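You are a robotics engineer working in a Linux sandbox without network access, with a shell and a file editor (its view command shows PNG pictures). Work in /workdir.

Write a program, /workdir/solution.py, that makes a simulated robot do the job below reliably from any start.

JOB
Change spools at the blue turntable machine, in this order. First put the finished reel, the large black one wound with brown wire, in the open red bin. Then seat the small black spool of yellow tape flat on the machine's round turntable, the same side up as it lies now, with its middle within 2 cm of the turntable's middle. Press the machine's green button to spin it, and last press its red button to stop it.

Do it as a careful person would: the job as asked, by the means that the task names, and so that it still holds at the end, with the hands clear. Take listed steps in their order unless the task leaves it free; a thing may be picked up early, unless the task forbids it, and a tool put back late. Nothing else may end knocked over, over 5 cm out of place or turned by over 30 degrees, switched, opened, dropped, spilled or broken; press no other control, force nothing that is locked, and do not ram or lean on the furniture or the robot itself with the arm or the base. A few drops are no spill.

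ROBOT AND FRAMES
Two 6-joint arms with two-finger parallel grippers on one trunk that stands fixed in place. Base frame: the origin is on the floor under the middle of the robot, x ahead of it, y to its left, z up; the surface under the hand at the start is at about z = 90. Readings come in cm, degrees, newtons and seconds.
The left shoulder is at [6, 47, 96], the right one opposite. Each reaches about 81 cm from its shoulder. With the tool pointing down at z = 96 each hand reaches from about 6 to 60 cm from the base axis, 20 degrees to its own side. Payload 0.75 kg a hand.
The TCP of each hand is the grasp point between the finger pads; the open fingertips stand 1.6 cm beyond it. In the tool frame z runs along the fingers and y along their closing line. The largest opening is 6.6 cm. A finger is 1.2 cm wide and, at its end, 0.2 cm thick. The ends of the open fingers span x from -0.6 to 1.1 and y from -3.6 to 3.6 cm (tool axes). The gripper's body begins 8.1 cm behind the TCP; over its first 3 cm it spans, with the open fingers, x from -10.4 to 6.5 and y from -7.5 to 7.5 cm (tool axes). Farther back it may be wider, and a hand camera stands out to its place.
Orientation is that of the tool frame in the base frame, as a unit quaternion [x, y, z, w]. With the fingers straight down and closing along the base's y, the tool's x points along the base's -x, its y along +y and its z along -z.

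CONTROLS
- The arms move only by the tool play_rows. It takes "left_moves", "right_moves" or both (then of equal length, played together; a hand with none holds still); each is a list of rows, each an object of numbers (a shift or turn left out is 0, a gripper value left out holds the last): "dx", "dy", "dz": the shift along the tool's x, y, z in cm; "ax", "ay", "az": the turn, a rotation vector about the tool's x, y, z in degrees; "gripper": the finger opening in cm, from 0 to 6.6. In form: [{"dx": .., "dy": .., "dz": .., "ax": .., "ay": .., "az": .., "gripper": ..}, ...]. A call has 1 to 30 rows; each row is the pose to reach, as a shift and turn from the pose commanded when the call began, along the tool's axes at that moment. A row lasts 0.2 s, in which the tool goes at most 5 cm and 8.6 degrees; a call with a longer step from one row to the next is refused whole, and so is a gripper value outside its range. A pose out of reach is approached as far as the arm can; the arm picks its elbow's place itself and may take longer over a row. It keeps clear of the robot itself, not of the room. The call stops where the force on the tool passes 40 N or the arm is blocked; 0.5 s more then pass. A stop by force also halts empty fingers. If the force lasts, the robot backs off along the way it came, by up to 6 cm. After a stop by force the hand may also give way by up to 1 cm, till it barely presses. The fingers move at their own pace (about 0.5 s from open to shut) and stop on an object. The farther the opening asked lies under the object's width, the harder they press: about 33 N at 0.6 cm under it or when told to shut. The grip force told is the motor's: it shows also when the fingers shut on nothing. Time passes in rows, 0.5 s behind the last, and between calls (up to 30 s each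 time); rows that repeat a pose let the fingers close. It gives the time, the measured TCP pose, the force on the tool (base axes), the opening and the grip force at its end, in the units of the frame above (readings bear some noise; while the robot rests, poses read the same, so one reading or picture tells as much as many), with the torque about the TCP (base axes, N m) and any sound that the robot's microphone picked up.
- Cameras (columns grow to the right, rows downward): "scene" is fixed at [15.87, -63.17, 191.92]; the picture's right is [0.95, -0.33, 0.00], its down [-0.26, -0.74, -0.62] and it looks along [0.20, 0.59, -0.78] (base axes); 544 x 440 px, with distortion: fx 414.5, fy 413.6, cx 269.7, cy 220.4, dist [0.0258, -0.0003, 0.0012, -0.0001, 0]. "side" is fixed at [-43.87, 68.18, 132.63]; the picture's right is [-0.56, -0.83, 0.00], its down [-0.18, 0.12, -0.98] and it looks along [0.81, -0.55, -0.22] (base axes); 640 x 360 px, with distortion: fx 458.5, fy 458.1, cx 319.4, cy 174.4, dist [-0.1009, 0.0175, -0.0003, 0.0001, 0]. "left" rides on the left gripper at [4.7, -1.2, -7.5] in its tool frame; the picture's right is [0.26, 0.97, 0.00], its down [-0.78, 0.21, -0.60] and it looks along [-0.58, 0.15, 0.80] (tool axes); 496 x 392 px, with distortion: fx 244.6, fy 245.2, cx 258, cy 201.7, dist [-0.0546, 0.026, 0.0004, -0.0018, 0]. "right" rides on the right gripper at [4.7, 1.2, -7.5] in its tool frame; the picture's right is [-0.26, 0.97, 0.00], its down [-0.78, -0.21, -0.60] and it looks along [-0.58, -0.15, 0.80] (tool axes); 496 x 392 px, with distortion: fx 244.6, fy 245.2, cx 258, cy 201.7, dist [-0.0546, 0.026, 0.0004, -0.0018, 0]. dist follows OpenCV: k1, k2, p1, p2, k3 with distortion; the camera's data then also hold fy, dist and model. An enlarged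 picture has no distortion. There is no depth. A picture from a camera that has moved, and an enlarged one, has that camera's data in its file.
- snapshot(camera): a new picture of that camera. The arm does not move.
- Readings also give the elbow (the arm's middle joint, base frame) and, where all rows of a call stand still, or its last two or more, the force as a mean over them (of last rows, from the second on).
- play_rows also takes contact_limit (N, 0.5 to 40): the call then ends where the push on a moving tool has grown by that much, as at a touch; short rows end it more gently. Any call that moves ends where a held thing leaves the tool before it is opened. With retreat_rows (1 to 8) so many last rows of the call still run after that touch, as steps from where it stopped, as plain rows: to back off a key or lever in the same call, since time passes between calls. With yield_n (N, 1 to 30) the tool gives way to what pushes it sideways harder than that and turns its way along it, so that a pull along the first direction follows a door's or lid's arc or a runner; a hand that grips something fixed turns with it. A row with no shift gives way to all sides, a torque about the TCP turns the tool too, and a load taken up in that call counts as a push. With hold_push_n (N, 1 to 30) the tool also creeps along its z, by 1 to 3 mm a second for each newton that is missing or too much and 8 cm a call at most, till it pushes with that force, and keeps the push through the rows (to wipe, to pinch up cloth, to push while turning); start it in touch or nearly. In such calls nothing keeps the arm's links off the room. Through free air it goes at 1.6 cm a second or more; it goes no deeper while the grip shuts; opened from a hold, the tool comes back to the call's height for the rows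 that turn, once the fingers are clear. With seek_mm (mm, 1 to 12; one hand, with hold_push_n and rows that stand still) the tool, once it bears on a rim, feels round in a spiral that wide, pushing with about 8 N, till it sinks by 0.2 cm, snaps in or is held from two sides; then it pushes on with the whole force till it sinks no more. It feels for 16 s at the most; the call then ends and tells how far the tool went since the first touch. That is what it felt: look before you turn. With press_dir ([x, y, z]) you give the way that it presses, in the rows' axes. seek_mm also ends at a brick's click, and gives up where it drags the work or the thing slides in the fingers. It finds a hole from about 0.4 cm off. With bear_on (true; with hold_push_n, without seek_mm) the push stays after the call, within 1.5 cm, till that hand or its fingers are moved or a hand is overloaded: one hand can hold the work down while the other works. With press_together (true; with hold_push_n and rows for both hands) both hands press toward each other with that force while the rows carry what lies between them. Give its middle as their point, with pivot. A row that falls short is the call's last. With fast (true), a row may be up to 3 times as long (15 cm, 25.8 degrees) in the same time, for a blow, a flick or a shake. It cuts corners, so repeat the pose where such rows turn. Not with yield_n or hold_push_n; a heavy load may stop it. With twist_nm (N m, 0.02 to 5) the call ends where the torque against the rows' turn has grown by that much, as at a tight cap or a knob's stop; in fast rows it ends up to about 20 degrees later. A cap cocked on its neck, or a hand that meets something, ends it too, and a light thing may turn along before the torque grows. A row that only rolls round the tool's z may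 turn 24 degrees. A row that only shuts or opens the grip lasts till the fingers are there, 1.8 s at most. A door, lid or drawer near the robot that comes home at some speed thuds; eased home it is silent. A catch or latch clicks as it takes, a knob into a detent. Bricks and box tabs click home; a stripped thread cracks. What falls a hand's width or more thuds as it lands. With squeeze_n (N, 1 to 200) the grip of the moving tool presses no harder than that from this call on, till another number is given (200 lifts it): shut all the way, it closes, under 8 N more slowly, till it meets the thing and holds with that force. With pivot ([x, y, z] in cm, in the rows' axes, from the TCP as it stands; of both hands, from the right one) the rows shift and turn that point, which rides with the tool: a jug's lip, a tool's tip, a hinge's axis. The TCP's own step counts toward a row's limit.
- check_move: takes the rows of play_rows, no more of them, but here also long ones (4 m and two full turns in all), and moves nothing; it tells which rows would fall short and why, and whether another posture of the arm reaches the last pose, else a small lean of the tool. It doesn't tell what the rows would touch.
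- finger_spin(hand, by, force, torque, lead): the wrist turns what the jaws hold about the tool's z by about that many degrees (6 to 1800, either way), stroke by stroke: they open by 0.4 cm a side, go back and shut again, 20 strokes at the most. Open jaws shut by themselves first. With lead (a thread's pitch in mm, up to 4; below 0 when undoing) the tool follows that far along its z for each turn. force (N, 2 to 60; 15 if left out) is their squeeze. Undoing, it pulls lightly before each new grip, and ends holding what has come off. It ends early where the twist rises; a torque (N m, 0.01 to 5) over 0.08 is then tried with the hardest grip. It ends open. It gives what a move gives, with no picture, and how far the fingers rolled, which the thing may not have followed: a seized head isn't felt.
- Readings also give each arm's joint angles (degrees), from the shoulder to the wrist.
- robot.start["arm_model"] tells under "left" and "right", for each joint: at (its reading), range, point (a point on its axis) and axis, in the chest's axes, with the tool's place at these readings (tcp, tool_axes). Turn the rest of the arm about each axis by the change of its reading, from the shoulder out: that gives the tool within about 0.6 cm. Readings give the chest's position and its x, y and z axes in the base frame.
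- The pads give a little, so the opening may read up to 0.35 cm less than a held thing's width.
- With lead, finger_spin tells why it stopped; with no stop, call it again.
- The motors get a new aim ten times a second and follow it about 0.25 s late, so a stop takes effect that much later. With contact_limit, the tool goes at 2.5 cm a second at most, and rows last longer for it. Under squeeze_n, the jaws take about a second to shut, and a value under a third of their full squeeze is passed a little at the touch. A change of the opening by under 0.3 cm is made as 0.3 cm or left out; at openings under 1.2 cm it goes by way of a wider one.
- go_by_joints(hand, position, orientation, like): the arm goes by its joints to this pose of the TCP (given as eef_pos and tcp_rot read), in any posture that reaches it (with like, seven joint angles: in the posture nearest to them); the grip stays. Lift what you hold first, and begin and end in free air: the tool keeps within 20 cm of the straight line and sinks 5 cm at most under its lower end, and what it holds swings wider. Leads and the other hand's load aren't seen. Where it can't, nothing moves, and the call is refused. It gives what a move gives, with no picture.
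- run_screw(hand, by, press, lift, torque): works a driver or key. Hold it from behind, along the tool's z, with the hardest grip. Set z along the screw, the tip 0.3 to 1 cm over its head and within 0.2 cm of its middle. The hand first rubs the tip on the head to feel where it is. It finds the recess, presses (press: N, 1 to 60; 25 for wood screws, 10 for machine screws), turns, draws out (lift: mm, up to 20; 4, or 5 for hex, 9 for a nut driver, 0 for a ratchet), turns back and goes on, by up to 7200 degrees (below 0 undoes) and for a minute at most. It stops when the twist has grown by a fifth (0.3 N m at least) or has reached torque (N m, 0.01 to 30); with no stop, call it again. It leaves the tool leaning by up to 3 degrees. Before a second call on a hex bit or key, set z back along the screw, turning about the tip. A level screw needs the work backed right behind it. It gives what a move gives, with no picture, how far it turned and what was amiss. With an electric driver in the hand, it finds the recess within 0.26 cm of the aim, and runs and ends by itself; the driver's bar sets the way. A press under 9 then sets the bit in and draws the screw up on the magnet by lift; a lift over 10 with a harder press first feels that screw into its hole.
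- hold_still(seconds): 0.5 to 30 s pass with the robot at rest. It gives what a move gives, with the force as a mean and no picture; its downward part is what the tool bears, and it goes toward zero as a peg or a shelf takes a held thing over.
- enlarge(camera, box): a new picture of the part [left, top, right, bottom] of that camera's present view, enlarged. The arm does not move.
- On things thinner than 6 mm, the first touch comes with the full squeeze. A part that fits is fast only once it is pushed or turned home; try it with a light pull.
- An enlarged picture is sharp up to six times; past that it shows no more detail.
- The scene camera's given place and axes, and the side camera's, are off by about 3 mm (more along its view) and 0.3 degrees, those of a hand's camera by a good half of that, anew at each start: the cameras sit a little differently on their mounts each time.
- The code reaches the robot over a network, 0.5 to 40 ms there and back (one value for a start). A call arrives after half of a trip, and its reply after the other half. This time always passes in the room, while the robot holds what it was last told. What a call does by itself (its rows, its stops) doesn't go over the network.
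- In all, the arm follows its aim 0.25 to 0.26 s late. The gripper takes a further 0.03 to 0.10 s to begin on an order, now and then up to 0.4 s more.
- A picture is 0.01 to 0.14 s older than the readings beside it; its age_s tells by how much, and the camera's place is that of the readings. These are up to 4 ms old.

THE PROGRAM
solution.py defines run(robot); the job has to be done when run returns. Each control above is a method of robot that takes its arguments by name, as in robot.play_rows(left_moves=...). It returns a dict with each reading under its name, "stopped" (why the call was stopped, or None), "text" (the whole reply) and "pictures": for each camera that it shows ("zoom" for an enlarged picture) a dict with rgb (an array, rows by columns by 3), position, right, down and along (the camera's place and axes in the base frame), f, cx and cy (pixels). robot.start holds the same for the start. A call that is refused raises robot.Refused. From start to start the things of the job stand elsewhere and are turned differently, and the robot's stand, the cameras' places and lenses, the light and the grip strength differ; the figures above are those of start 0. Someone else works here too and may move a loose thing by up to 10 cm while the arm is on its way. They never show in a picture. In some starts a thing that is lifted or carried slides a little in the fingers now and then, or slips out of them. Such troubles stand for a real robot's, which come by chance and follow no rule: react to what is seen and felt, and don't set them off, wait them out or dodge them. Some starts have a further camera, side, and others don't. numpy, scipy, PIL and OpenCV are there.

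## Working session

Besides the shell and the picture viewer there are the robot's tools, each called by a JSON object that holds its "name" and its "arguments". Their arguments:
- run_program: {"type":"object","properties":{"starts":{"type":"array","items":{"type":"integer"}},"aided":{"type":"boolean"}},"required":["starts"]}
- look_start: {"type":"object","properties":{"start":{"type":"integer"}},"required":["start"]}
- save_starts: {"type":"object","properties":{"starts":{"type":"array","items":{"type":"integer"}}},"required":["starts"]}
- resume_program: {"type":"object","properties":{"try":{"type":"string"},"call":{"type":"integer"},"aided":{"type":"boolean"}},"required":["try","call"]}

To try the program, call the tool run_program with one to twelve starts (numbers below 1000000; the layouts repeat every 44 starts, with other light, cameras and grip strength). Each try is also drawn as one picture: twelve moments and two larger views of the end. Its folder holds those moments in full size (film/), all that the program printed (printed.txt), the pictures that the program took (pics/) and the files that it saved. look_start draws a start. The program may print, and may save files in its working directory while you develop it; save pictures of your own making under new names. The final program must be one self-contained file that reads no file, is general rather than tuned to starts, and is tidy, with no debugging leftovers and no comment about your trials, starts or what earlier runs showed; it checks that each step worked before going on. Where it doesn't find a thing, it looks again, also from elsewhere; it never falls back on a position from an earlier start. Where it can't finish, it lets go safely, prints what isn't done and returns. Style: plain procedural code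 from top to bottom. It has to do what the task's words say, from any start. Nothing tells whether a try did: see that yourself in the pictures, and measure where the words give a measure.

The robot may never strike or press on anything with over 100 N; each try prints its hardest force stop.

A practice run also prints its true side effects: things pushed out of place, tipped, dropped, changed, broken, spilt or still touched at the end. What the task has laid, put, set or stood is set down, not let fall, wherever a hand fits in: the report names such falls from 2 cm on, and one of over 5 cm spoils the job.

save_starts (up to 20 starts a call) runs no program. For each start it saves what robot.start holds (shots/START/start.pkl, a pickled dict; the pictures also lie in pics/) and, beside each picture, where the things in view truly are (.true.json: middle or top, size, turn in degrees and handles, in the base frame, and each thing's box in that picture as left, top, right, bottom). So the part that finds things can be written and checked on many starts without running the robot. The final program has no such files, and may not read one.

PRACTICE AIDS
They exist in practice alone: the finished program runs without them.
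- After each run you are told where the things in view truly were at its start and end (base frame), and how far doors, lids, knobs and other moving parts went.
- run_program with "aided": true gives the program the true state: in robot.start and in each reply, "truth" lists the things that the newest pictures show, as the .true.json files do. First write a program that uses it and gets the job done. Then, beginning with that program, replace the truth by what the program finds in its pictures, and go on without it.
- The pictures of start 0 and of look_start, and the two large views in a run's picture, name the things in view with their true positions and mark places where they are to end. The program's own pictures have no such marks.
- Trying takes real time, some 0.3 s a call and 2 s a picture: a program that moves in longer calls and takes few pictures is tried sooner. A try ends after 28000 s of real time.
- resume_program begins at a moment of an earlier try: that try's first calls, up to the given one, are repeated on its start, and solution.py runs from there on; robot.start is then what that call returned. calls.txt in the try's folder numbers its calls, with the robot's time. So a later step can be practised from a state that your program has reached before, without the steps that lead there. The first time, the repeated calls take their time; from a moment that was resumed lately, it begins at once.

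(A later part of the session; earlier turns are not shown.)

```bash
cd /workdir && cat dev/p5_job.py dev/pdbg.py dev/build.sh
```

```text
# ---------------------------------------------------------------- taking things
# A grip is told by the load that it gives: the thing's place and turn in the tool frame.
def tool_for(pos, rot, load):
    turn = rot * load[1].inv()
    return pos - turn.apply(load[0]), turn


def nth(loads, index):
    return loads[0][index], loads[1][int(index)]


def whim(world, count):
    """Small random costs that grow with each setback, so that a plan which failed is not simply repeated."""
    return min(world["setbacks"], 3) * world["dice"].random(count)


def grip_cost(arm, world, name, pos, rot, loads, opening, back):
    """How awkward each grip is on a thing at this pose, and with the hand drawn back from there."""
    place, turn = tool_for(pos, rot, loads)
    return np.maximum(*(awkwardness(arm, at, turn, opening, solids(world, name))
                        for at in (place, place - turn.apply([0, 0, back]) + UP)))


def free_spots(world, name):
    """Places on the front of the bench, and a cost for each that has other things near."""
    x, y = choices(np.arange(-27, 0, 3), np.arange(-90, -30, 3))
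    spots = world["machine"][0] + np.c_[x, y, 0 * x + BENCH - PLATE]
    others = [(pos * [1, 1, 0], rot, size) for pos, rot, size in solids(world, name)]
    return spots, 8 * ramp(gap_to(spots * [1, 1, 0], others), 14, 5) ** 2


def line_up(arm, world, name, load, offset, within, opening):
    """Steers the hand by its camera till it stands at an offset from its grip on a thing."""
    for look in range(7):
        pos, rot = tool_for(*world[name], load)
        if look and miss(arm, pos + offset) < within * (1 + 0.2 * (look - 1)):
            return
        if awkwardness(arm, pos + offset, rot, opening, solids(world, name)) > 35:
            break
        if miss(arm, pos + offset) > 5:
            travel(arm, world, pos + offset, rot, grip=opening)
        move(arm, pos + offset, rot, within=0.7 * within)
        measure(arm, world, name)
    raise Trouble(f"the hand could not line up with the {name}")


def see_load(arm, world):
    """Measures how the held thing sits in the fingers."""
    view, shape = hand_view(arm), SHAPES[arm["holds"]]
    fits = [fit_shape(view, shape, *thing_for(arm), shift_sd, turn_sd) for shift_sd, turn_sd in ((0.5, 4), (1.5, 12))]
    pos, rot, support = fits[fits[1][2] > fits[0][2] + 0.1]
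    if support > 0.55:
        arm["load"] = true_rot(arm).inv().apply(pos - arm["pos"]), true_rot(arm).inv() * rot
    DEBUG("  load", arm["load"][0], arm["load"][1].apply(UP), round(fits[0][2], 2), round(fits[1][2], 2))


def pick(arm, world, name, load, opening, width, offsets):
    """Comes in by way of the offsets, shuts the fingers on a thing of that width and lifts it 2 cm."""
    away = -tool_for(*world[name], load)[1].apply(UP)
    line_up(arm, world, name, load, offsets[0] + 4 * away, 1.5, opening)
    line_up(arm, world, name, load, offsets[0], 0.2, opening)
    pos, rot = tool_for(*world[name], load)
    for offset in offsets[1:] + [0]:
        move(arm, pos + offset, rot, 0.5, within=0.25, tries=2)
        if miss(arm, pos + offset) > 0.6:
            raise Trouble(f"the fingers did not get round the {name}")
    PEEK(arm, world[name][0], "in")
    set_grip(arm, 0)
    if abs(arm["opening"] - width) > 0.7:
        raise Trouble(f"the fingers missed the {name}")
    arm["holds"], arm["load"], arm["came_from"] = name, load, (arm["pos"], rot, arm["lean"])
    move(arm, arm["pos"] + 2 * UP, rot)
    see_load(arm, world)
    PEEK(arm, world[name][0], "up")


def let_go(arm, world, back):
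    """Opens the fingers and draws them straight back."""
    name, arm["holds"] = arm["holds"], None
    if name:
        world[name] = at_rest(*thing_for(arm))
    pos, rot = arm["pos"], true_rot(arm)
    set_grip(arm, OPEN)
    move(arm, pos - rot.apply([0, 0, back]), rot, 0.7)


def get_clear(arms, world):
    """Puts what a hand holds back where it came from, and parks the arms."""
    for arm in arms:
        for _ in range(3):
            try:
                if arm["holds"]:
                    pos, rot, arm["lean"] = arm["came_from"]
                    travel(arm, world, pos + 2 * UP, rot)
                    lower_to_touch(arm, 2)
                if arm["holds"] or min(clearance(arm, arm["joints"], arm["opening"], solids(world))) < 1.5:
                    let_go(arm, world, 4)
                park(arm, world)
                break
            except (Trouble, arm["robot"].Refused) as trouble:
                print(f"While getting clear: {trouble}")


# ---------------------------------------------------------------- the reel
# The reel is wider than the fingers open and than the bin is inside, but less thick than either:
# it is taken by the wall of its hub, stood on its rims, and taken again across its faces.
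def wall_grips():
    """Grips on the lying reel with one finger in the hub; gives them with their tilts."""
    heading, tilt, side = choices(np.arange(-180, 180, 15), (0, 20, 35, 45), (1, -1))
    turn = tool_turn(heading, tilt)
    tip = np.outer(1.6 + 0.014 * tilt, UP) + (0.02 * tilt - 0.08)[:, None] * toward(heading)
    return ([0.35, 0, 1.6] + np.outer(side, [0, 2.9, 0]) - turn.inv().apply(tip), turn.inv()), tilt


def face_grips():
    """Grips across the standing reel's faces, from above or from aslant; gives them with their tilts."""
    heading, tilt = choices((90, -90), (0, 15, 30, 45))
    turn = QUARTER.inv() * tool_turn(heading, tilt)
    return (np.tile([0.35, 0, 4.4], (len(tilt), 1)), turn.inv()), tilt


def tipping(arm, spots, headings, shares):
    """Tool poses over the spots, with the held reel tipped up by that share of the way, outer finger on top."""
    outer = arm["load"][1].inv().apply([0, -arm["load"][0][1], 0])
    tipped = np.radians(84) * shares
    turns = Rotation.from_euler("ZY", np.c_[np.radians(headings), -tipped]) * yawed(-bearing(outer))
    return tool_for(spots + np.outer(2.5 + 5 * np.sin(tipped) + 3 * np.cos(tipped), UP), turns, arm["load"])


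def plan_tipping(arm, world, next_arm):
    """Tool poses that stand the held reel up where this hand gets clear of it and the next can take it."""
    obstacles, points = solids(world, "reel"), load_points("reel", arm["load"])
    spots, crowding = free_spots(world, "reel")
    index, headings = choices(np.flatnonzero(crowding < 7), np.arange(-180, 180, 15))
    spots, cost = spots[index.astype(int)], crowding[index.astype(int)]
    pos, rot = tipping(arm, spots, headings, np.ones(len(spots)))
    down, drawn = pos - 2.5 * UP, pos - 2.5 * UP - 5 * unit(rot.apply(UP) * [1, 1, 0])
    cost += np.maximum(*(awkwardness(arm, at, rot, OPEN, obstacles) for at in (down, drawn)))
    cost += np.abs(joints_for(arm, drawn, rot)[0] - joints_for(arm, down, rot)[0])[:, 1] / 5
    cost += 5 * ramp(np.linalg.norm((spots - next_arm["shoulder"])[:, :2], axis=1), 46, 58) + whim(world, len(cost))
    cost += 0.05 * np.linalg.norm(spots - world["reel"][0], axis=1)

    shares, plans = np.linspace(0, 1, 21), []
    for k in np.argsort(cost)[:25]:
        standing = spots[k] + 5 * UP, yawed(headings[k] + 180) * QUARTER
        regrip = grip_cost(next_arm, world, "reel", *standing, face_grips()[0], OPEN, 6).min()
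        for swing in np.arange(-90, 91, 30):
            pos, rot = tipping(arm, spots[k], headings[k] + swing * (1 - shares), shares)
            joints = joints_for(arm, pos, rot)[0]
            effort = np.abs(np.diff(joints, axis=0)).max() / 7 + np.abs(joints[0] - arm["joints"]).max() / 80
            plans.append((cost[k] + regrip + effort + awkwardness(arm, pos, rot, 4, obstacles, points).max(), pos, rot, cost[k], regrip, effort, spots[k], headings[k], swing))
    best = min(plans, key=lambda plan: plan[0])
    DEBUG("tipping", np.round([best[0], *best[3:6]], 1), *best[6:])
    if best[0] > 45:
        raise Trouble("there is no room to stand the reel up")
    return best[1], best[2]


def stand_reel_up(arms, world):
    loads, tilts = wall_grips()
    costs = np.array([grip_cost(arm, world, "reel", *world["reel"], loads, 5.6, 6) for arm in arms])
    costs += tilts / 15 + whim(world, costs.shape) + [[2], [0]]
    which, best = np.unravel_index(np.argmin(costs), costs.shape)
    arm, load = arms[which], nth(loads, best)
    DEBUG("wall grip", arm["side"], tilts[best], costs[which, best], load[0])
    if costs[which, best] > 30:
        raise Trouble("the reel is out of reach")
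    pick(arm, world, "reel", load, 5.6, 3.95, [-2.4 * load[1].inv().apply(UP)])

    pos, rot = plan_tipping(arm, world, arms[1])
    travel(arm, world, pos[0], rot[0])
    if follow(arm, joints_for(arm, pos, arm["lean"].inv() * rot)[0]):
        raise Trouble("the hand met something")
    see_load(arm, world)
    lower_to_touch(arm, thing_for(arm)[0][2] - BENCH - 5.6)
    PEEK(arm, arm["pos"], "down")

    # The hub's finger comes out level and in short steps, or it would drag the reel along.
    arm["holds"], (middle, turn) = None, at_rest(*thing_for(arm))
    world["reel"] = middle * [1, 1, 0] + (BENCH + 5) * UP + 0.5 * turn.apply(UP), turn
    pos, rot = arm["pos"], true_rot(arm)
    out = -unit(rot.apply(UP) * [1, 1, 0])
    for back, sink in ((0.5, 0.0), (1.2, 0.2), (2.0, 0.3), (4.5, 0.0)):
        move(arm, pos + back * out - sink * UP, rot, 0.3, grip=OPEN)
    PEEK(arm, arm["pos"], "out")
    measure(arm, world, "reel")
    if arm is arms[0]:
        park(arm, world)


def plan_binning(arm, world):
    """The grip on the standing reel, the bin's pose in the tool frame as the reel is let go, and the way out."""
    loads, tilts = face_grips()
    picking = grip_cost(arm, world, "reel", *world["reel"], loads, OPEN, 6) + tilts / 20 + whim(world, len(tilts))
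    heading, tilt, lean, along = choices((0, 180), np.arange(-45, 46, 15), np.arange(-21, 22, 7), (-1.5, 0, 1.5))
    leaned = yawed(heading) * Rotation.from_rotvec(np.outer(lean, [1, 0, 0]), degrees=True)
    middles = np.c_[along, 0 * along, 1.6 + 0.035 * np.abs(lean)] + leaned.apply([0, 0, 0.5]) * [1, 1, 0]
    pos, rot = world["bin"]
    place, turn = tool_for(pos + rot.apply(middles), rot * leaned * tool_turn(0 * tilt, tilt), (loads[0][0], LEVEL))
    raised = place + (rot * leaned).apply([0, 0, 9.5])
    placing = np.maximum(*(awkwardness(arm, at, turn, OPEN, solids(world, "reel")) for at in (place, raised)))
    placing += np.abs(tilt) / 20 + np.abs(lean) / 7 + np.abs(along) / 3 + whim(world, len(tilt))
    best = int(np.argmin(placing))
    DEBUG("binning", heading[best], tilt[best], lean[best], along[best], "%.1f" % placing[best], picking)
    if max(picking.min(), placing[best]) > 35:
        raise Trouble("the reel or the bin is out of reach")
    bin_load = turn[best].inv().apply(pos - place[best]), turn[best].inv() * rot
    return nth(loads, np.argmin(picking)), bin_load, (rot * leaned[best]).apply(UP)


def put_reel_in_bin(arms, world):
    """The held reel blinds the hand's camera, so the bin is measured first and then watched by the scene camera."""
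    arm = arms[1]
    load, bin_load, up = plan_binning(arm, world)
    line_up(arm, world, "bin", bin_load, 9.5 * up, 0.6, OPEN)
    lean_at_bin, watched = arm["lean"], world["bin"][0] - world["scene shift"]
    before = room_view(arms, world, "scene", watched, 18)
    pick(arm, world, "reel", load, OPEN, 5.9, [-2.9 * tool_for(*world["reel"], load)[1].apply(UP)])

    arm["lean"] = lean_at_bin
    pos, rot = tool_for(*world["bin"], bin_load)
    travel(arm, world, pos + 9.5 * up, rot)
    see_load(arm, world)
    move(arm, pos + rot.apply(load[0] - arm["load"][0]) + 9.5 * up, rot, within=0.3)
    after = room_view(arms, world, "scene", watched, 18)
    seen = (before["hidden"] | after["hidden"]) == 0
    reds = colour(before, "red")[seen], colour(after, "red")[seen]
    DEBUG("bin change", np.abs(reds[0] - reds[1]).sum() / (np.maximum(*reds).sum() + 500), np.maximum(*reds).sum())
    if np.abs(reds[0] - reds[1]).sum() > 0.25 * (np.maximum(*reds).sum() + 500):
        raise Trouble("the bin has been moved")
    sunk = lower_to_touch(arm, 9.5, -up)
    if sunk < 7:
        move(arm, arm["pos"] + sunk * up, rot)
        raise Trouble("the reel did not go into the bin")
    PEEK(arm, world["bin"][0], "bin")
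    let_go(arm, world, 6)
    PEEK(arm, world["bin"][0], "bin")


# ---------------------------------------------------------------- the tape
def tape_grips():
    """Grips across the lying spool, for each tilt at every heading; gives them with their tilts."""
    tilt, heading = choices((10, 20, 30, 40, 46, 52, 58), np.arange(-180, 180, 10))
    turn = tool_turn(heading, tilt)
    return ([0.35, 0, 1.6] + turn.inv().apply(0.3 * UP - 0.6 * np.tan(np.radians(tilt))[:, None] * toward(heading)),
            turn.inv()), tilt


def plan_shift(arm, world, start, goal):
    """The cost of carrying the tape level from one place to another, the grip for it and the yaw that it gets."""
    loads, tilts = tape_grips()
    picking, placing = (grip_cost(arm, world, "tape", pos, LEVEL, loads, OPEN, 5) for pos in (start, goal))
    picking += np.abs(tilts - 30) / 15 + whim(world, len(tilts))
    costs = picking[:, None] + placing + 1000 * (tilts[:, None] != tilts)
    first, last = np.unravel_index(np.argmin(costs), costs.shape)
    return costs[first, last], nth(loads, first), loads[1][int(last)].inv() * loads[1][int(first)]


def seat_tape(arms, world):
    """Carries the tape to the turntable, or first to a free spot if the left hand cannot well take it where it is."""
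    start, half = world["tape"][0], SHAPES["tape"]["size"][1] * UP
    goal = world["machine"][0] + half
    plans = [(*plan_shift(arms[0], world, start, goal), arms[0], goal)]
    spots, crowding = free_spots(world, "tape")
    for k in np.argsort(crowding + 0.3 * np.linalg.norm(spots - arms[0]["shoulder"], axis=1))[:10]:
        onward = plan_shift(arms[0], world, spots[k] + half, goal)[0] + crowding[k] + 2
        for arm in arms:
            cost, load, yaw = plan_shift(arm, world, start, spots[k] + half)
            plans.append((cost + onward, load, yaw, arm, spots[k] + half))
    cost, load, yaw, arm, goal = min(plans, key=lambda plan: plan[0])
    DEBUG("shift", arm["side"], goal, "cost %.1f direct %.1f" % (cost, plans[0][0]), "tilt %.0f" % np.degrees(np.arccos(-load[1].apply(UP)[2])))
    if cost > 50:
        raise Trouble("the tape is out of reach")

    ahead = unit(load[1].inv().apply(UP) * [1, 1, 0])
    pick(arm, world, "tape", load, OPEN, 6.1, [3 * UP - 2.6 * ahead, -2.6 * ahead])
    # The goal was found in the same view as the tape, so it shares that view's error.
    error = (world["tape"][0] - start) * [1, 1, 0]
    goal = goal + error * (np.linalg.norm(error) < 3)
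    DEBUG("offset", error)
    pos, rot = tool_for(goal, yaw, load)
    travel(arm, world, pos + 3 * UP, rot)
    see_load(arm, world)
    move(arm, goal + 2.2 * UP - rot.apply(arm["load"][0]), rot, within=0.25)
    lower_to_touch(arm, 2.2)
    PEEK(arm, goal, "down")
    let_go(arm, world, 5)
    PEEK(arm, goal, "free")


# ---------------------------------------------------------------- the buttons
def lit_lamps(arm, world):
    """The buttons whose lamps are lit: green's while the table spins, red's once it has run out by itself."""
    view = hand_view(arm)
    y, z = choices(*[np.linspace(-0.7, 0.7, 15)] * 2)
    glow = {name: sample(view["rgb"].max(2), project(view, world[name][0] + LAMP + np.c_[0 * y, y, z])) for name in BUTTONS}
    DEBUG("  lamps", {n: (int(np.percentile(g, 88)), int(np.median(g))) for n, g in glow.items()})
    return [name for name in BUTTONS if np.percentile(glow[name], 88) > 170]


def press(arm, pos, rot, ahead):
    """Pushes the shut fingers past a button's face, deeper till it clicks, and draws them off again."""
    move(arm, pos - 1.5 * ahead, rot, 1.2, grip=0)
    for depth in (0.7, 1.3, 1.9, 2.5):
        stopped = follow(arm, line(arm, pos + depth * ahead, rot, 0.7), learn=0)
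        DEBUG("  press", depth, arm["pos"] - pos, arm["reply"]["left_ft_force"], arm["clicked"], arm["reply"]["time"])
        if stopped or arm["clicked"]:
            break
    move(arm, pos - 1.8 * ahead, rot, 1.2)


def spin_and_stop(arm, world):
    """Both buttons are measured first, as the table runs out by itself after some seconds."""
    middle, turn = world["machine"]
    ahead, fingertip = turn.apply([1, 0, 0]), np.array([0.0, 0.0, 1.6])
    for name, offset in BUTTONS.items():
        world[name] = middle + turn.apply(offset), turn * yawed(180) * QUARTER
    heading, tilt = choices(np.arange(-30, 31, 10), (40, 45, 50, 55))
    rots = tool_turn(heading, tilt)
    cost = awkwardness(arm, world["green"][0] - 4 * ahead - rots.apply(fingertip), rots, OPEN, solids(world))
    rot = rots[int(np.argmin(cost + np.abs(heading) / 10 + np.abs(tilt - 50) / 10))]
    load, between = (fingertip, rot.inv() * world["red"][1]), turn.apply(BUTTONS["green"] - BUTTONS["red"]) / 2
    line_up(arm, world, "red", load, between - 7 * ahead, 1.5, OPEN)
    line_up(arm, world, "red", load, between - 4.5 * ahead, 0.4, OPEN)
    world["green"] = world["red"][0] + 2 * between, world["green"][1]
    measure(arm, world, "green")
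    DEBUG("buttons", world["green"][0] - world["red"][0] - 2 * between, lit_lamps(arm, world))

    standoff = arm["pos"]
    for name, lamps, failure in (("green", ["green"], "did not start"), ("red", [], "was not stopped by its button")):
        press(arm, world[name][0] - rot.apply(fingertip), rot, ahead)
        move(arm, standoff, rot, 1.2, grip=OPEN)
        if lit_lamps(arm, world) != lamps:
            raise Trouble(f"the turntable {failure}")
        DEBUG("  time", arm["reply"]["time"])


# ---------------------------------------------------------------- the job
def run(robot):
    arms = [make_arm(robot, side) for side in ("left", "right")]
    world = {"scene shift": np.zeros(3), "scene errors": [np.zeros(3)], "setbacks": 0, "dice": np.random.default_rng(0)}
    for arm in arms:
        check_mount(arm, robot.start["pictures"][arm["side"]])
        renew_aim(arm)

    steps = ["put the reel in the bin", "seat the tape on the turntable", "spin and stop the turntable"]
    done = 0
    for _ in range(18):
        try:
            survey(arms, world)
            if not reel_at_bin(world):
                done = 0
                if not stands(world["reel"][1]):
                    stand_reel_up(arms, world)
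                put_reel_in_bin(arms, world)
            elif np.linalg.norm((world["tape"][0] - world["machine"][0])[:2]) > 1.2:
                done = 1
                seat_tape(arms, world)
            elif done < 3:
                done = 2
                spin_and_stop(arms[0], world)
                done = 3
            else:
                print("Done.")
                return
        except (Trouble, robot.Refused) as trouble:
            print(f"Setback: {trouble}")
            DEBUG("TROUBLE", trouble)
            world["setbacks"] += 1
            get_clear(arms, world)
            if world["setbacks"] > 9:
                break
    get_clear(arms, world)
    print("Not done: " + ", ".join(steps[done:] or ["check the result"]))


np.set_printoptions(precision=2, suppress=True, linewidth=200)
_log = open("log.txt", "w")
def DEBUG(*a):
    print(*a, file=_log, flush=True)
PEEKS = False
def PEEK(arm, at, label=""):
    robot = arm["robot"]
    if not PEEKS or 'truth' not in robot.start: return
    cam = 'side' if 'side' in robot.start['pictures'] else 'scene'
    v = make_view(robot.start['pictures'][cam]); u = project(v, at); w = 14 * v['f'] / np.linalg.norm(at - v['eye']); H, W = v['hidden'].shape
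    try: r = robot.enlarge(camera=cam, box=[int(max(u[0]-w, 0)), int(max(u[1]-w*.7, 0)), int(min(u[0]+w, W-1)), int(min(u[1]+w*.7, H-1))])
    except robot.Refused: r = robot.snapshot(camera='scene')
    DEBUG('   PEEK', label, *[(t['name'][:4], *t['centre'], t['yaw'], t['tilt']) for t in r['truth'] if t['name'] in ('welding wire reel', 'label tape', 'finished parts bin')])
def TRUTH(arms, world):
    robot = arms[0]["robot"]
    DEBUG("WORLD", {n: world[n][0] for n in ("machine", "reel", "bin", "tape") if n in world}, world["scene shift"])
    if 'truth' not in robot.start: return
    T = {t["name"]: t for t in robot.snapshot(camera="scene")["truth"]}
    DEBUG("ERROR", {n: (world[n][0] - T[k].get("centre", T[k].get("top")))[:2] for n, k in (("machine", "wheel balancer table top"), ("reel", "welding wire reel"), ("tape", "label tape"), ("bin", "finished parts bin")) if k in T and n in world})
import faulthandler as _fh, os as _os
_fh.dump_traceback_later(2400, exit=True, file=open(_os.devnull,'w'))
#!/bin/bash
cd /workdir; cat dev/p1_see.py dev/p2_move.py dev/p3_plan.py dev/pdbg.py "$@" > solution.py; python3 -m py_compile solution.py
```

```bash
cd /workdir && cat dev/mock.py dev/plans.py dev/common.py dev/mp.py dev/t_inbin.py; cat runs/018_start4/log.txt | cut -c1-200 | head -150
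```

```text
import pickle,sys,time,os,json,glob
os.chdir('/tmp')
exec(open('/workdir/solution.py').read())
sys.path.insert(0,'/workdir/dev')
class Mock:
    class Refused(Exception): pass
    def __init__(s,n):
        s.start=pickle.load(open(f'/workdir/shots/{n}/start.pkl','rb')); s.r={k:v for k,v in s.start.items() if k!='pictures'}; s.n=0
        s.T={t['name']:t for f in glob.glob(f'/workdir/shots/{n}/pics/*.true.json') for t in json.load(open(f))['things']}
        s.width=6
    def snapshot(s,camera): return dict(pictures=s.start['pictures'],truth=list(s.T.values()))
    def enlarge(s,camera,box): return dict(pictures={'zoom':s.start['pictures'][camera]},truth=list(s.T.values()))
    def hold_still(s,seconds): return dict(s.r,stopped=None,text='')
    def go_by_joints(s,hand,position,orientation): return dict(s.r,stopped=None,text='')
    def play_rows(s,left_moves=None,right_moves=None,**k):
        s.n+=1
        for side,rows in (('left',left_moves),('right',right_moves)):
            if not rows: continue
            assert 1<=len(rows)<=30
            p=np.array(s.r[side+'_eef_pos']); R=Rotation.from_quat(s.r[side+'_tcp_rot']); w=rows[-1]
            last=np.zeros(3),LEVEL
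            for w in rows:
                cur=np.array([w['dx'],w['dy'],w['dz']]),Rotation.from_rotvec([w['ax'],w['ay'],w['az']],degrees=True)
                assert np.linalg.norm(cur[0]-last[0])<5 and np.degrees((last[1].inv()*cur[1]).magnitude())<8.6; last=cur
                if 'gripper' in w: s.r[side+'_gripper_width']=w['gripper'] or s.width
            s.r[side+'_eef_pos']=list(p+R.apply(cur[0])); s.r[side+'_tcp_rot']=list((R*cur[1]).as_quat())
        return dict(s.r,stopped=None,text='')
FIRST_LAG=np.zeros((2,6)); SAG=SAG*0
def measure(arm,world,name): pass
def see_load(arm,world): pass
_pick=pick
def pick(arm,world,name,load,opening,width,offsets):
    arm['robot'].width=width; _pick(arm,world,name,load,opening,width,offsets)
def lower_to_touch(arm,expected,way=-UP):
    move(arm,arm['pos']+expected*way,true_rot(arm)); return expected
_lamps=[]
def lit_lamps(arm,world):
    _lamps.append(0); return ['green'] if len(_lamps)%3==2 else []
def survey(arms,world):
    for arm in arms: park(arm,world)
    if 'machine' not in world:
        T=arms[0]['robot'].T; g=lambda n:np.array(T[n]['centre'])
        world.update(reel=(g('welding wire reel'),LEVEL),tape=(g('label tape'),LEVEL),bin=(g('finished parts bin'),yawed(T['finished parts bin']['yaw']+90)),machine=(np.array(T['wheel balancer table top']['top']),LEVEL))
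    world['tape']=world['tape'][0],LEVEL; world['unchecked']=set()
for n in sys.argv[1:]:
    t=time.time(); m=Mock(int(n)); DEBUG('=====',n)
    run(m)
    print(n,'calls',m.n,'secs',round(time.time()-t,1))
import re,sys
row=''
for l in open('/tmp/log.txt'):
    w=l.split()
    if l.startswith('====='): print(row); row=w[1].rjust(2)
    elif l.startswith('wall'): row+=f' W {w[2][0]} t{float(w[3]):.0f} {float(w[4]):.1f}'
    elif l.startswith('tipping'): row+=' | T '+re.sub(r'\s+',' ',l[8:].strip())
    elif l.startswith('binning'): row+=f' | B t{float(w[2]):.0f} l{float(w[3]):.0f} {w[5]}'
    elif l.startswith('shift'): row+=' | S '+w[1][0]+' '+' '.join(w[-6:]).replace('cost ','').replace('direct ','d').replace('tilt ','t')
    elif l.startswith('TROUBLE'): row+=' !!'+l[8:30].strip()
    elif 'travel' in l:
        m=re.search(r'short ([\d.]+) gap ([-\d.]+)',l)
        if float(m[1])>1.2 or float(m[2])<0.3: row+=f' <s{m[1]} g{m[2]}>'
print(row)
for _f in ('p1_see','p2_move','p3_plan','dbg'): exec(open(f'/workdir/dev/{_f}.py').read())
sys.path.insert(0,'/workdir/dev'); from lay import truth
DEBUG=lambda *a:None
class Fake: pass
def true_world(s):
    T=truth(s); g=lambda n:np.array(T[n]['centre'])
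    return dict(reel=(g('welding wire reel'),LEVEL),tape=(g('label tape'),LEVEL),bin=(g('finished parts bin'),yawed(T['finished parts bin']['yaw']+90)),machine=(np.array(T['wheel balancer table top']['top']),LEVEL))
def fake(s):
    r=Fake(); r.start=pickle.load(open(f'/workdir/shots/{s}/start.pkl','rb')); return r
def masked(r,cam):
    v=make_view(r.start['pictures'][cam])
    for side in ('left','right'):
        a=make_arm(r,side)
        if side==cam: return hand_view(a,r.start['pictures'][cam])
    for side in ('left','right'):
        a=make_arm(r,side); c,rad=arm_balls(a,a['joints'],6.6)
        for p,q in zip(c,rad):
            u=project(v,p); cv2.circle(v['hidden'],(int(u[0]),int(u[1])),int(1.1*q*v['f']/max(5,(p-v['eye'])@v['axes'][2])),1,-1)
    return v
import sys,numpy as np,cv2
# montage: out ncols scale files...
out=sys.argv[1]; nc=int(sys.argv[2]); sc=float(sys.argv[3]); fs=sys.argv[4:]
ims=[cv2.imread(f) for f in fs]
ims=[cv2.resize(i,None,fx=sc,fy=sc,interpolation=cv2.INTER_AREA if sc<1 else cv2.INTER_CUBIC) for i in ims]
H=max(i.shape[0] for i in ims); W=max(i.shape[1] for i in ims)
o=np.zeros((H*((len(ims)+nc-1)//nc),W*nc,3),np.uint8)
for k,(i,f) in enumerate(zip(ims,fs)):
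    cv2.putText(i,f.split('/')[-1][:-4],(3,14),0,0.5,(0,255,255),1)
    o[k//nc*H:k//nc*H+i.shape[0],k%nc*W:k%nc*W+i.shape[1]]=i
cv2.imwrite(out,o)
exec(open('/workdir/dev/common.py').read())
src=open('/workdir/dev/p4_find.py').read(); exec(src)
cases=[]
for s,b,by,r in ((1,(49,-32.7),-11,(48.8,-32.8)),(2,(59.5,-26.1),21,(61.4,-25.7)),(4,(60.9,-32.4),26,(61,-31.5)),(6,(42.6,-34.1),-102,(41.9,-34.2))):
    fs=sorted(glob.glob(f'/workdir/runs/018_start{s}/pics/*_zoom.json'))
    for f in fs:
        v=make_view(loadpic(f[:-5])); m=true_world(s)['machine'][0]
        c=on_plane(v,v['centre']*0+np.array(v['hidden'].shape[::-1])/2,93)
        if int(f.split('/')[-1][:3])>70 and abs(c[1]-m[1]+58)<18 and v['f']<1300: cases.append((s,f,np.r_[b,93.75],yawed(np.float64(by+90))))
ims=[]
for s,f,bp,br in cases:
    v=make_view(loadpic(f[:-5])); row=f'{s} {f[-13:-10]}'
    for mode in (0,1):
        W={'machine':true_world(s)['machine']}
        out=[]
        DEBUG=lambda *a:out.append(a)
        v2=dict(v,hidden=v['hidden'].copy())
        if mode: v2['hidden']|=cv2.dilate((colour(v,'black')>.5).astype(np.uint8),np.ones((5,5),np.uint8))
        find_on_bench(v2,W,'bin'); a=out[0]; row+=f' | {(a[2]-bp)[:2]} {(a[3]-bearing(br.apply([1,0,0]))+180)%360-180:.0f} {a[5]}'
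    find_on_bench(v,W,'reel'); a=out[-1]; row+=f' | reel {a[2]} {a[4]} {a[5]}'
    W['bin']=bp,br; W['reel']=bp,br; find_in_bin(v,W); row+=' fill %.2f'%out[-1][1]
    print(row)
    if not ims or last!=s: ims.append(show(v2,[(SHAPES['bin']['parts'],bp,br)],1.6,400,str(s)))
    last=s
grid(ims,4,'/workdir/v/x.png')
mount left [0.01 0.07 0.12] 0.88
mount right [ 0.21  0.07 -0.  ] 1.0
  travel left [  8.95  63.73 107.01] h 90.0 25.0 7.0 short 0.0 gap 7.0 [ 80. -25. 109.   0.  96.   0.]
  travel right [  8.95 -63.75 107.01] h 90.0 0.0 0.0 short 0.0 gap 7.1 [-80. -25. 109.  -0.  96.  -0.]
machine scene [ 74.34  40.43 101.7 ] 1.0
survey scene False ['bin', 'reel', 'tape']
  bench bin [ 60.47 -31.97  93.7 ] 116 False 1.0
  bench reel [51.25 -7.96 92.96] 0 False 1.0
  bench tape [54.19  6.49 91.4 ] 0 False 0.91
WORLD {'machine': array([ 74.34,  40.43, 101.7 ]), 'reel': array([51.25, -7.96, 92.96]), 'bin': array([ 60.47, -31.97,  93.7 ]), 'tape': array([54.19,  6.49, 91.4 ])} [0. 0. 0.]
ERROR {'machine': array([-0.66,  0.43]), 'reel': array([-0.45,  0.64]), 'tape': array([-0.41,  0.59]), 'bin': array([-0.43,  0.43])}
wall grip right 35.0 2.394765920534663 [ 2.06 -2.9   2.96]
  travel right [ 46.6   -8.51 101.8 ] h 104.0 0.0 25.0 short 0.0 gap 4.2 [43. 29. 70.  2. 46. -3.]
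  move right [ 46.6   -8.51 101.8 ] err [-0.19  0.31 -0.42] [0.1 0.1 0.4] [-13.0, -11.3, -5.1] 49.7
  seen reel [51.68 -8.46 93.04] 0 lean [-0.46 -0.05  0.  ] 0.97
  move right [48.64 -7.39 98.61] err [-0.11  0.37  0.03] [-0.1  0.3  0.3] [-13.0, -11.2, -0.6] 50.5
  move right [48.64 -7.39 98.61] err [0.08 0.23 0.04] [-0.   0.1  0.4] [11.0, 11.3, 0.0] 50.5
  move right [48.64 -7.39 98.61] err [-0.06 -0.   -0.33] [-0.1  0.3  0.2] [16.3, 14.8, 1.2] 50.5
  seen reel [51.68 -8.46 93.05] 0 lean [-0.53 -0.02  0.  ] 0.98
  move right [48.65 -7.39 98.62] err [-0.03 -0.12 -0.19] [-0.3  0.1 -0.2] [12.8, 11.9, -1.5] 50.5
  seen reel [51.68 -8.46 93.03] 0 lean [-0.52 -0.01  0.  ] 0.99
  move right [49.62 -6.42 96.63] err [ 0.15 -0.06  0.27] [ 0.2 -0.2 -0.3] [-13.2, -12.1, -0.4] 51.0
  grip 0 3.85 31.0 [49.77 -6.39 96.93]
  move right [49.77 -6.39 98.93] err [-0.29 -0.17 -0.82] [-0.8  0.9  0. ] [1.3, 0.8, -11.2] 52.0
  load [ 1.86 -3.01  3.32] [-0.57  0.01 -0.82] 0.96 0.98
tipping [4.4 2.7 0.  1.2] [ 47.55 -46.82  90.  ] 90.0 30
  travel right [ 45.76 -44.42  99.33] h 104.0 15.0 7.0 short 0.0 gap 1.0 [ -6.   4. 107.  30.  44. -53.]
  STOP stopped in row 6 (right hand): the held thing left the tool; the commanded pose is now the measured one [-0.8, -0.9, 0.5] [ 41.3  -13.99 103.16]
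TROUBLE the reel slipped out of the fingers
  travel right [  8.95 -63.75 107.01] h 104.0 25.0 0.0 short 0.0 gap 7.0 [-80. -25. 109.  -0.  96.  -0.]
survey scene False ['bin', 'reel', 'tape']
  bench bin [ 60.7  -32.22  93.69] 116 False 1.0
  bench reel [ 46.89 -10.95  92.95] 1 False 0.99
  bench tape [54.41  6.24 91.4 ] -1 False 0.92
WORLD {'machine': array([ 74.55,  40.18, 101.7 ]), 'reel': array([ 46.89, -10.95,  92.95]), 'bin': array([ 60.7 , -32.22,  93.69]), 'tape': array([54.41,  6.24, 91.4 ])} [ 0.21 -0.25  0.  ]
ERROR {'machine': array([-0.45,  0.18]), 'reel': array([-0.21,  0.45]), 'tape': array([-0.19,  0.34]), 'bin': array([-0.2 ,  0.18])}
wall grip right 20.0 1.8024735333839221 [1.29 2.9  3.26]
  travel right [ 46.53 -14.51 102.47] h 104.0 0.0 25.0 short 0.0 gap 4.8 [40. 30. 63. -4. 68. 11.]
  move right [ 46.53 -14.51 102.47] err [0.25 0.17 0.34] [ 0.5 -0.5 -0.3] [-5.0, -5.4, 1.4] 51.8
  seen reel [ 47.14 -11.18  92.96] 0 lean [-0.58  0.36  0.  ] 0.99
  move right [ 47.97 -14.05  98.71] err [-0.36 -0.04 -0.43] [-0.3  0.   0.3] [1.2, 2.1, 6.6] 51.3
  move right [ 47.97 -14.05  98.71] err [-0.14  0.07 -0.19] [-0.4  0.2  0.4] [-11.1, -8.8, -2.3] 51.3
  move right [ 47.97 -14.05  98.71] err [0.05 0.08 0.36] [ 0.3 -0.3  0.1] [0.3, 0.6, -8.2] 51.3
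  seen reel [ 47.13 -11.14  93.  ] 0 lean [-0.48  0.45  0.  ] 1.0
  move right [ 48.67 -13.6   96.5 ] err [ 0.   -0.32 -0.21] [ 0.   0.2 -0.3] [-1.4, -0.5, 4.7] 51.2
  move right [ 48.67 -13.6   96.5 ] err [ 0.08 -0.12 -0.26] [-0.2  0.  -0.3] [-14.4, -12.1, -3.2] 51.2
  grip 0 3.94 31.1 [ 48.75 -13.56  96.36]
  move right [ 48.75 -13.56  98.36] err [ 0.05  0.05 -0.2 ] [-0.2  0.  -0.1] [1.9, 1.8, -10.4] 52.0
  load [1.14 2.94 3.13] [-0.32  0.   -0.95] 0.97 0.97
tipping [4.4 2.6 0.1 1.2] [ 47.77 -47.05  90.  ] -75.0 -30
  travel right [ 47.09 -49.91  98.83] h 100.0 15.0 0.0 short 0.0 gap 1.5 [-2. 11. 95. -4. 56. 15.]
  load [1.13 2.89 3.19] [-0.31  0.   -0.95] 0.58 0.61
  move right [ 47.04 -43.99 100.05] err [0.   0.02 0.04] [-0.4  0.1  0. ] [0.7, -0.2, 3.4] 36.5
  lower 1.05 -0.02 [2.3, -0.1, 2.7]
  lower 1.40 -0.08 [-1.0, 0.4, 3.5]
  lower 1.75 -0.02 [-3.8, -2.2, 2.3]
  lower 2.10 0.12 [-0.8, -3.6, 2.9]
  lower 2.45 -0.00 [1.1, 2.8, 4.1]
  lower 2.80 0.33 [0.3, 1.3, 5.3]
  lower 3.15 0.60 [-0.8, 1.9, 11.6]
  lower 3.50 0.92 [-1.1, 0.4, 15.4]
  move right [ 47.   -43.42  98.25] err [-0.07  0.02  0.03] [ 0.3  0.4 -0.4] [-4.4, -4.5, 0.4] 36.4
  move right [ 46.62 -42.84  98.05] err [ 0.15 -0.04  0.21] [-0.1 -0.4 -0. ] [2.5, 0.0, 5.1] 36.4
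  move right [ 46.17 -42.17  97.95] err [0.02 0.05 0.01] [-0.1 -0.4  0.1] [1.9, -0.5, 5.5] 36.4
  move right [ 44.79 -40.09  98.25] err [0.06 0.1  0.68] [ 0.8 -0.8  0.1] [0.9, -1.5, -9.7] 36.6
    first 0.51 other 0.57 [ 48.21 -46.15  94.73] [ 48.09 -46.18  94.79]
  seen reel [ 48.17 -46.38  95.19] 112 lean [-3.46 -0.75 -0.02] 0.57
binning 180.0 0.0 14.0 0.0 7.6 [  1.61   5.04  87.83 143.09   1.17   1.04   2.31   2.94]
  travel right [ 57.94 -34.29 109.27] h 108.0 0.0 0.0 short 0.1 gap 2.2 [11. 42. 29.  7. 95. 77.]
  move right [ 57.94 -34.29 109.27] err [ 0.05  0.02 -0.02] [-0.  -0.1 -0.2] [-13.3, -2.3, -5.4] 58.7
  seen bin [ 60.92 -32.4   93.69] 115 lean [-0.58  0.81  0.01] 0.95
  travel right [ 45.77 -47.35 106.19] h 90.0 0.0 0.0 short 0.0 gap 4.6 [ -4.   9.  83.   7.  74. -27.]
  move right [ 45.77 -47.35 106.19] err [-0.03 -0.07 -0.04] [-0.1 -0.1 -0.1] [16.7, -2.2, 5.1] 45.8
    first 0.81 other 0.82 [ 48.3  -46.29  94.81] [ 48.3  -46.29  94.81]
  seen reel [ 48.3  -46.28  94.81] 107 lean [-0.57  0.82  0.01] 0.81
  move right [ 46.83 -46.8  101.95] err [-0.13 -0.01  0.04] [-0.5 -0.3  0.2] [0.6, -0.8, 6.4] 43.9
    first 0.78 other 0.78 [ 48.29 -46.23  94.83] [ 48.29 -46.23  94.83]
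  seen reel [ 48.29 -46.22  94.83] 107 lean [-0.48  0.84  0.01] 0.78
  move right [ 47.52 -46.45  99.18] err [0.09 0.01 0.09] [-0.1  0.1 -0.1] [1.2, -0.5, 5.8] 42.9
  grip 0 5.96 31.8 [ 47.62 -46.43  99.23]
  move right [ 47.62 -46.43 101.23] err [-0.11  0.05 -0.46] [-0.1  0.7 -0. ] [1.9, -0.5, -11.1] 44.1
  load [ 0.47 -0.02  4.37] [ 0.  1. -0.] 0.71 0.73
  travel right [ 57.92 -34.22 109.27] h 90.0 0.0 15.0 short 0.0 gap 1.2 [13. 41. 31.  3. 94. 78.]
  load [ 0.5  -0.02  5.  ] [0.01 1.   0.  ] 0.85 0.88
  move right [ 57.87 -34.41 109.85] err [-0.   -0.01 -0.31] [-0.1  0.4 -0.2] [-23.1, -5.0, -14.9] 58.9
bin change 0.0044062203 12363.34
  move right [ 58.02 -34.35 108.86] err [ 0.04  0.06 -0.01] [0.1 0.1 0. ] [2.0, 0.0, -6.0] 58.6
  lower 1.70 -0.33 [31.2, 7.6, 10.3]
  lower 2.70 -0.04 [30.4, 6.0, 8.6]
  lower 3.70 0.01 [29.9, 6.7, 7.6]
  lower 4.70 0.06 [29.8, 5.9, 7.8]
  lower 5.70 -0.41 [2.6, 0.6, 4.7]
  lower 6.70 -0.41 [-1.1, -1.1, 2.0]
  lower 7.70 -0.38 [3.0, 0.7, 5.8]
  lower 8.00 -0.10 [-11.2, -2.9, -3.3]
  lower 8.35 -0.37 [4.6, 0.2, 5.3]
  lower 8.70 -0.01 [-17.5, -5.1, -7.3]
  lower 9.05 0.27 [-23.5, -5.3, -8.1]
  lower 9.40 0.33 [5.5, 0.2, 8.3]
  lower 9.75 0.68 [3.5, -0.6, 8.7]
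  grip 6.6 6.6 0.1 [ 59.28 -33.57 102.28]
  move right [ 58.16 -34.14 108.11] err [ 0.01 -0.22  0.33] [ 0.  -0.4 -0.2] [-26.5, -5.3, -13.2] 58.8
  travel right [  8.95 -63.75 107.01] h 90.0 25.0 0.0 short 0.0 gap 4.3 [-80. -25. 109.  -0.  96.  -0.]
survey scene False ['bin', 'reel', 'tape']
  bench bin [ 64.77 -32.95  93.75] -154 False 0.28
  bench reel [ 60.49 -31.12  94.97] 37 True 0.74
  bench tape [54.62  6.04 91.4 ] 1 False 0.92
survey side False ['bin']
  bench bin [ 61.23 -32.78  93.73] 116 False 0.87
WORLD {'machine': array([ 74.77,  39.98, 101.7 ]), 'reel': array([ 60.49, -31.12,  94.97]), 'bin': array([ 61.23, -32.78,  93.73]), 'tape': array([54.62,  6.04, 91.4 ])} [ 0.43 -0.45  0.  ]
ERROR {'machine': array([-0.23, -0.02]), 'reel': array([-0.51,  0.38]), 'tape': array([0.02, 0.14]), 'bin': array([ 0.33, -0.38])}
shift left [ 74.77  39.98 103.1 ] cost 13.1 direct 13.1 tilt 52
  travel left [48.68  4.99 97.82] h 108.0 0.0 0.0 short 0.2 gap 2.6 [-59.  49.  53.  53.  66. -86.]
  move left [48.68  4.99 97.82] err [ 0.11 -0.   -0.58] [ 0.3  0.2 -0.1] [13.2, -22.4, -0.1] 54.2
  seen tape [55.21  6.75 91.05] 0 lean [-3.03  0.05  0.  ] 0.92
  move left [52.37  6.25 95.01] err [-0.08 -0.13  0.22] [-0.3 -0.1 -0.4] [-12.9, 15.5, -0.5] 54.5
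  seen tape [55.21  6.7  91.14] 0 lean [-3.1 -0.1 -0. ] 0.87
  move left [52.38  6.2  92.1 ] err [-0.1   0.31 -0.27] [0.5 0.4 0.2] [3.1, -5.9, 5.6] 54.0
  move left [52.38  6.2  92.1 ] err [ 0.02  0.06 -0.11] [ 0.1 -0.1 -0.3] [-11.4, 16.0, 1.8] 54.0
  move left [54.94  6.65 92.1 ] err [-0.04 -0.01 -0.09] [-0.1  0.2  0. ] [-13.8, 17.3, 0.8] 55.2
  grip 0 6.25 31.4 [54.92  6.63 92.02]
  move left [54.92  6.63 94.02] err [ 0.01 -0.02  0.13] [-0.4 -0.2 -0.1] [1.0, -0.1, -9.2] 55.5
  load [0.41 0.08 0.72] [-0.78 -0.   -0.62] 0.79 0.83
offset [ 0.59  0.66 -0.  ]
  travel left [ 75.09  40.69 107.06] h 112.0 0.0 0.0 short 1.8 gap 0.6 [-5. 52. 29. -3. 48.  8.]
  load [ 0.3  -0.03  0.61] [-0.72 -0.01 -0.69] 0.8 0.83
  move left [ 75.07  40.72 105.91] err [ 0.09 -0.05 -0.29] [ 0.2  0.1 -0.3] [36.0, -3.0, 7.1] 58.1
  move left [ 75.16  40.67 104.92] err [ 0.03  0.05 -0.29] [0. 0. 0.] [34.5, -4.1, 4.9] 57.8
  lower 1.05 0.14 [35.4, -3.1, 5.6]
  lower 1.40 0.48 [-13.7, 1.5, -1.5]
  lower 1.75 0.19 [-5.6, 0.3, 0.9]
  lower 2.10 0.25 [5.0, -0.4, 7.0]
  lower 2.45 0.54 [28.0, -3.2, 2.0]
  lower 2.80 0.82 [22.2, -0.9, 13.5]
  grip 6.6 6.6 0.1 [ 74.43  40.66 103.82]
  move left [ 70.76  41.36 107.2 ] err [0.11 0.07 0.37] [ 0.2 -0.7  0. ] [25.7, -1.1, 4.1] 55.3
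  travel left [  8.95  63.73 107.01] h 90.0 25.0 0.0 short 0.0 gap 1.6 [ 80. -25. 109.   0.  96.   0.]
survey scene False ['bin', 'reel', 'tape']
  bench bin [ 60.7  -32.    93.74] 116 False 0.58
  bench reel [ 60.5  -31.11  94.96] 37 True 0.72
  bench tape [75.36 13.03 91.4 ] 4 False 0.26
survey scene True ['tape']
  plate [ 75.11  39.86 101.7 ] 0.97 [ 74.77  40.81 103.06] 0.87
WORLD {'machine': array([ 74.77,  40.01, 101.7 ]), 'reel': array([ 60.5 , -31.11,  94.96]), 'bin': array([ 60.7 , -32.  ,  93.74]), 'tape': array([ 74.42,  40.95, 103.06])} [ 0.43 -0.42  0.  ]
ERROR {'machine': array([-0.23,  0.01]), 'reel': array([-0.5 ,  0.39]), 'tape': array([-0.18,  0.25]), 'bin': array([-0.2,  0.4])}
  travel left [37.27 23.93 96.03] h 100.0 0.0 15.0 short 0.0 gap 4.5 [ -55.    7.  119.   67.   43. -103.]
  move left [37.27 23.93 96.03] err [ 0.23 -0.03  0.04] [-0.1  0.1  0.2] [-0.8, -1.7, 3.9] 30.9
  seen red [46.73 22.48 95.17] -180 lean [ 0. -0.  0.] 1.0
  move left [41.   24.87 96.19] err [-0.07  0.24 -0.13] [ 0.1 -0.1  0.3] [-10.1, 7.1, 1.5] 32.4
  seen red [46.59 22.46 95.04] -180 lean [ 0. -0. -0.] 0.97
```

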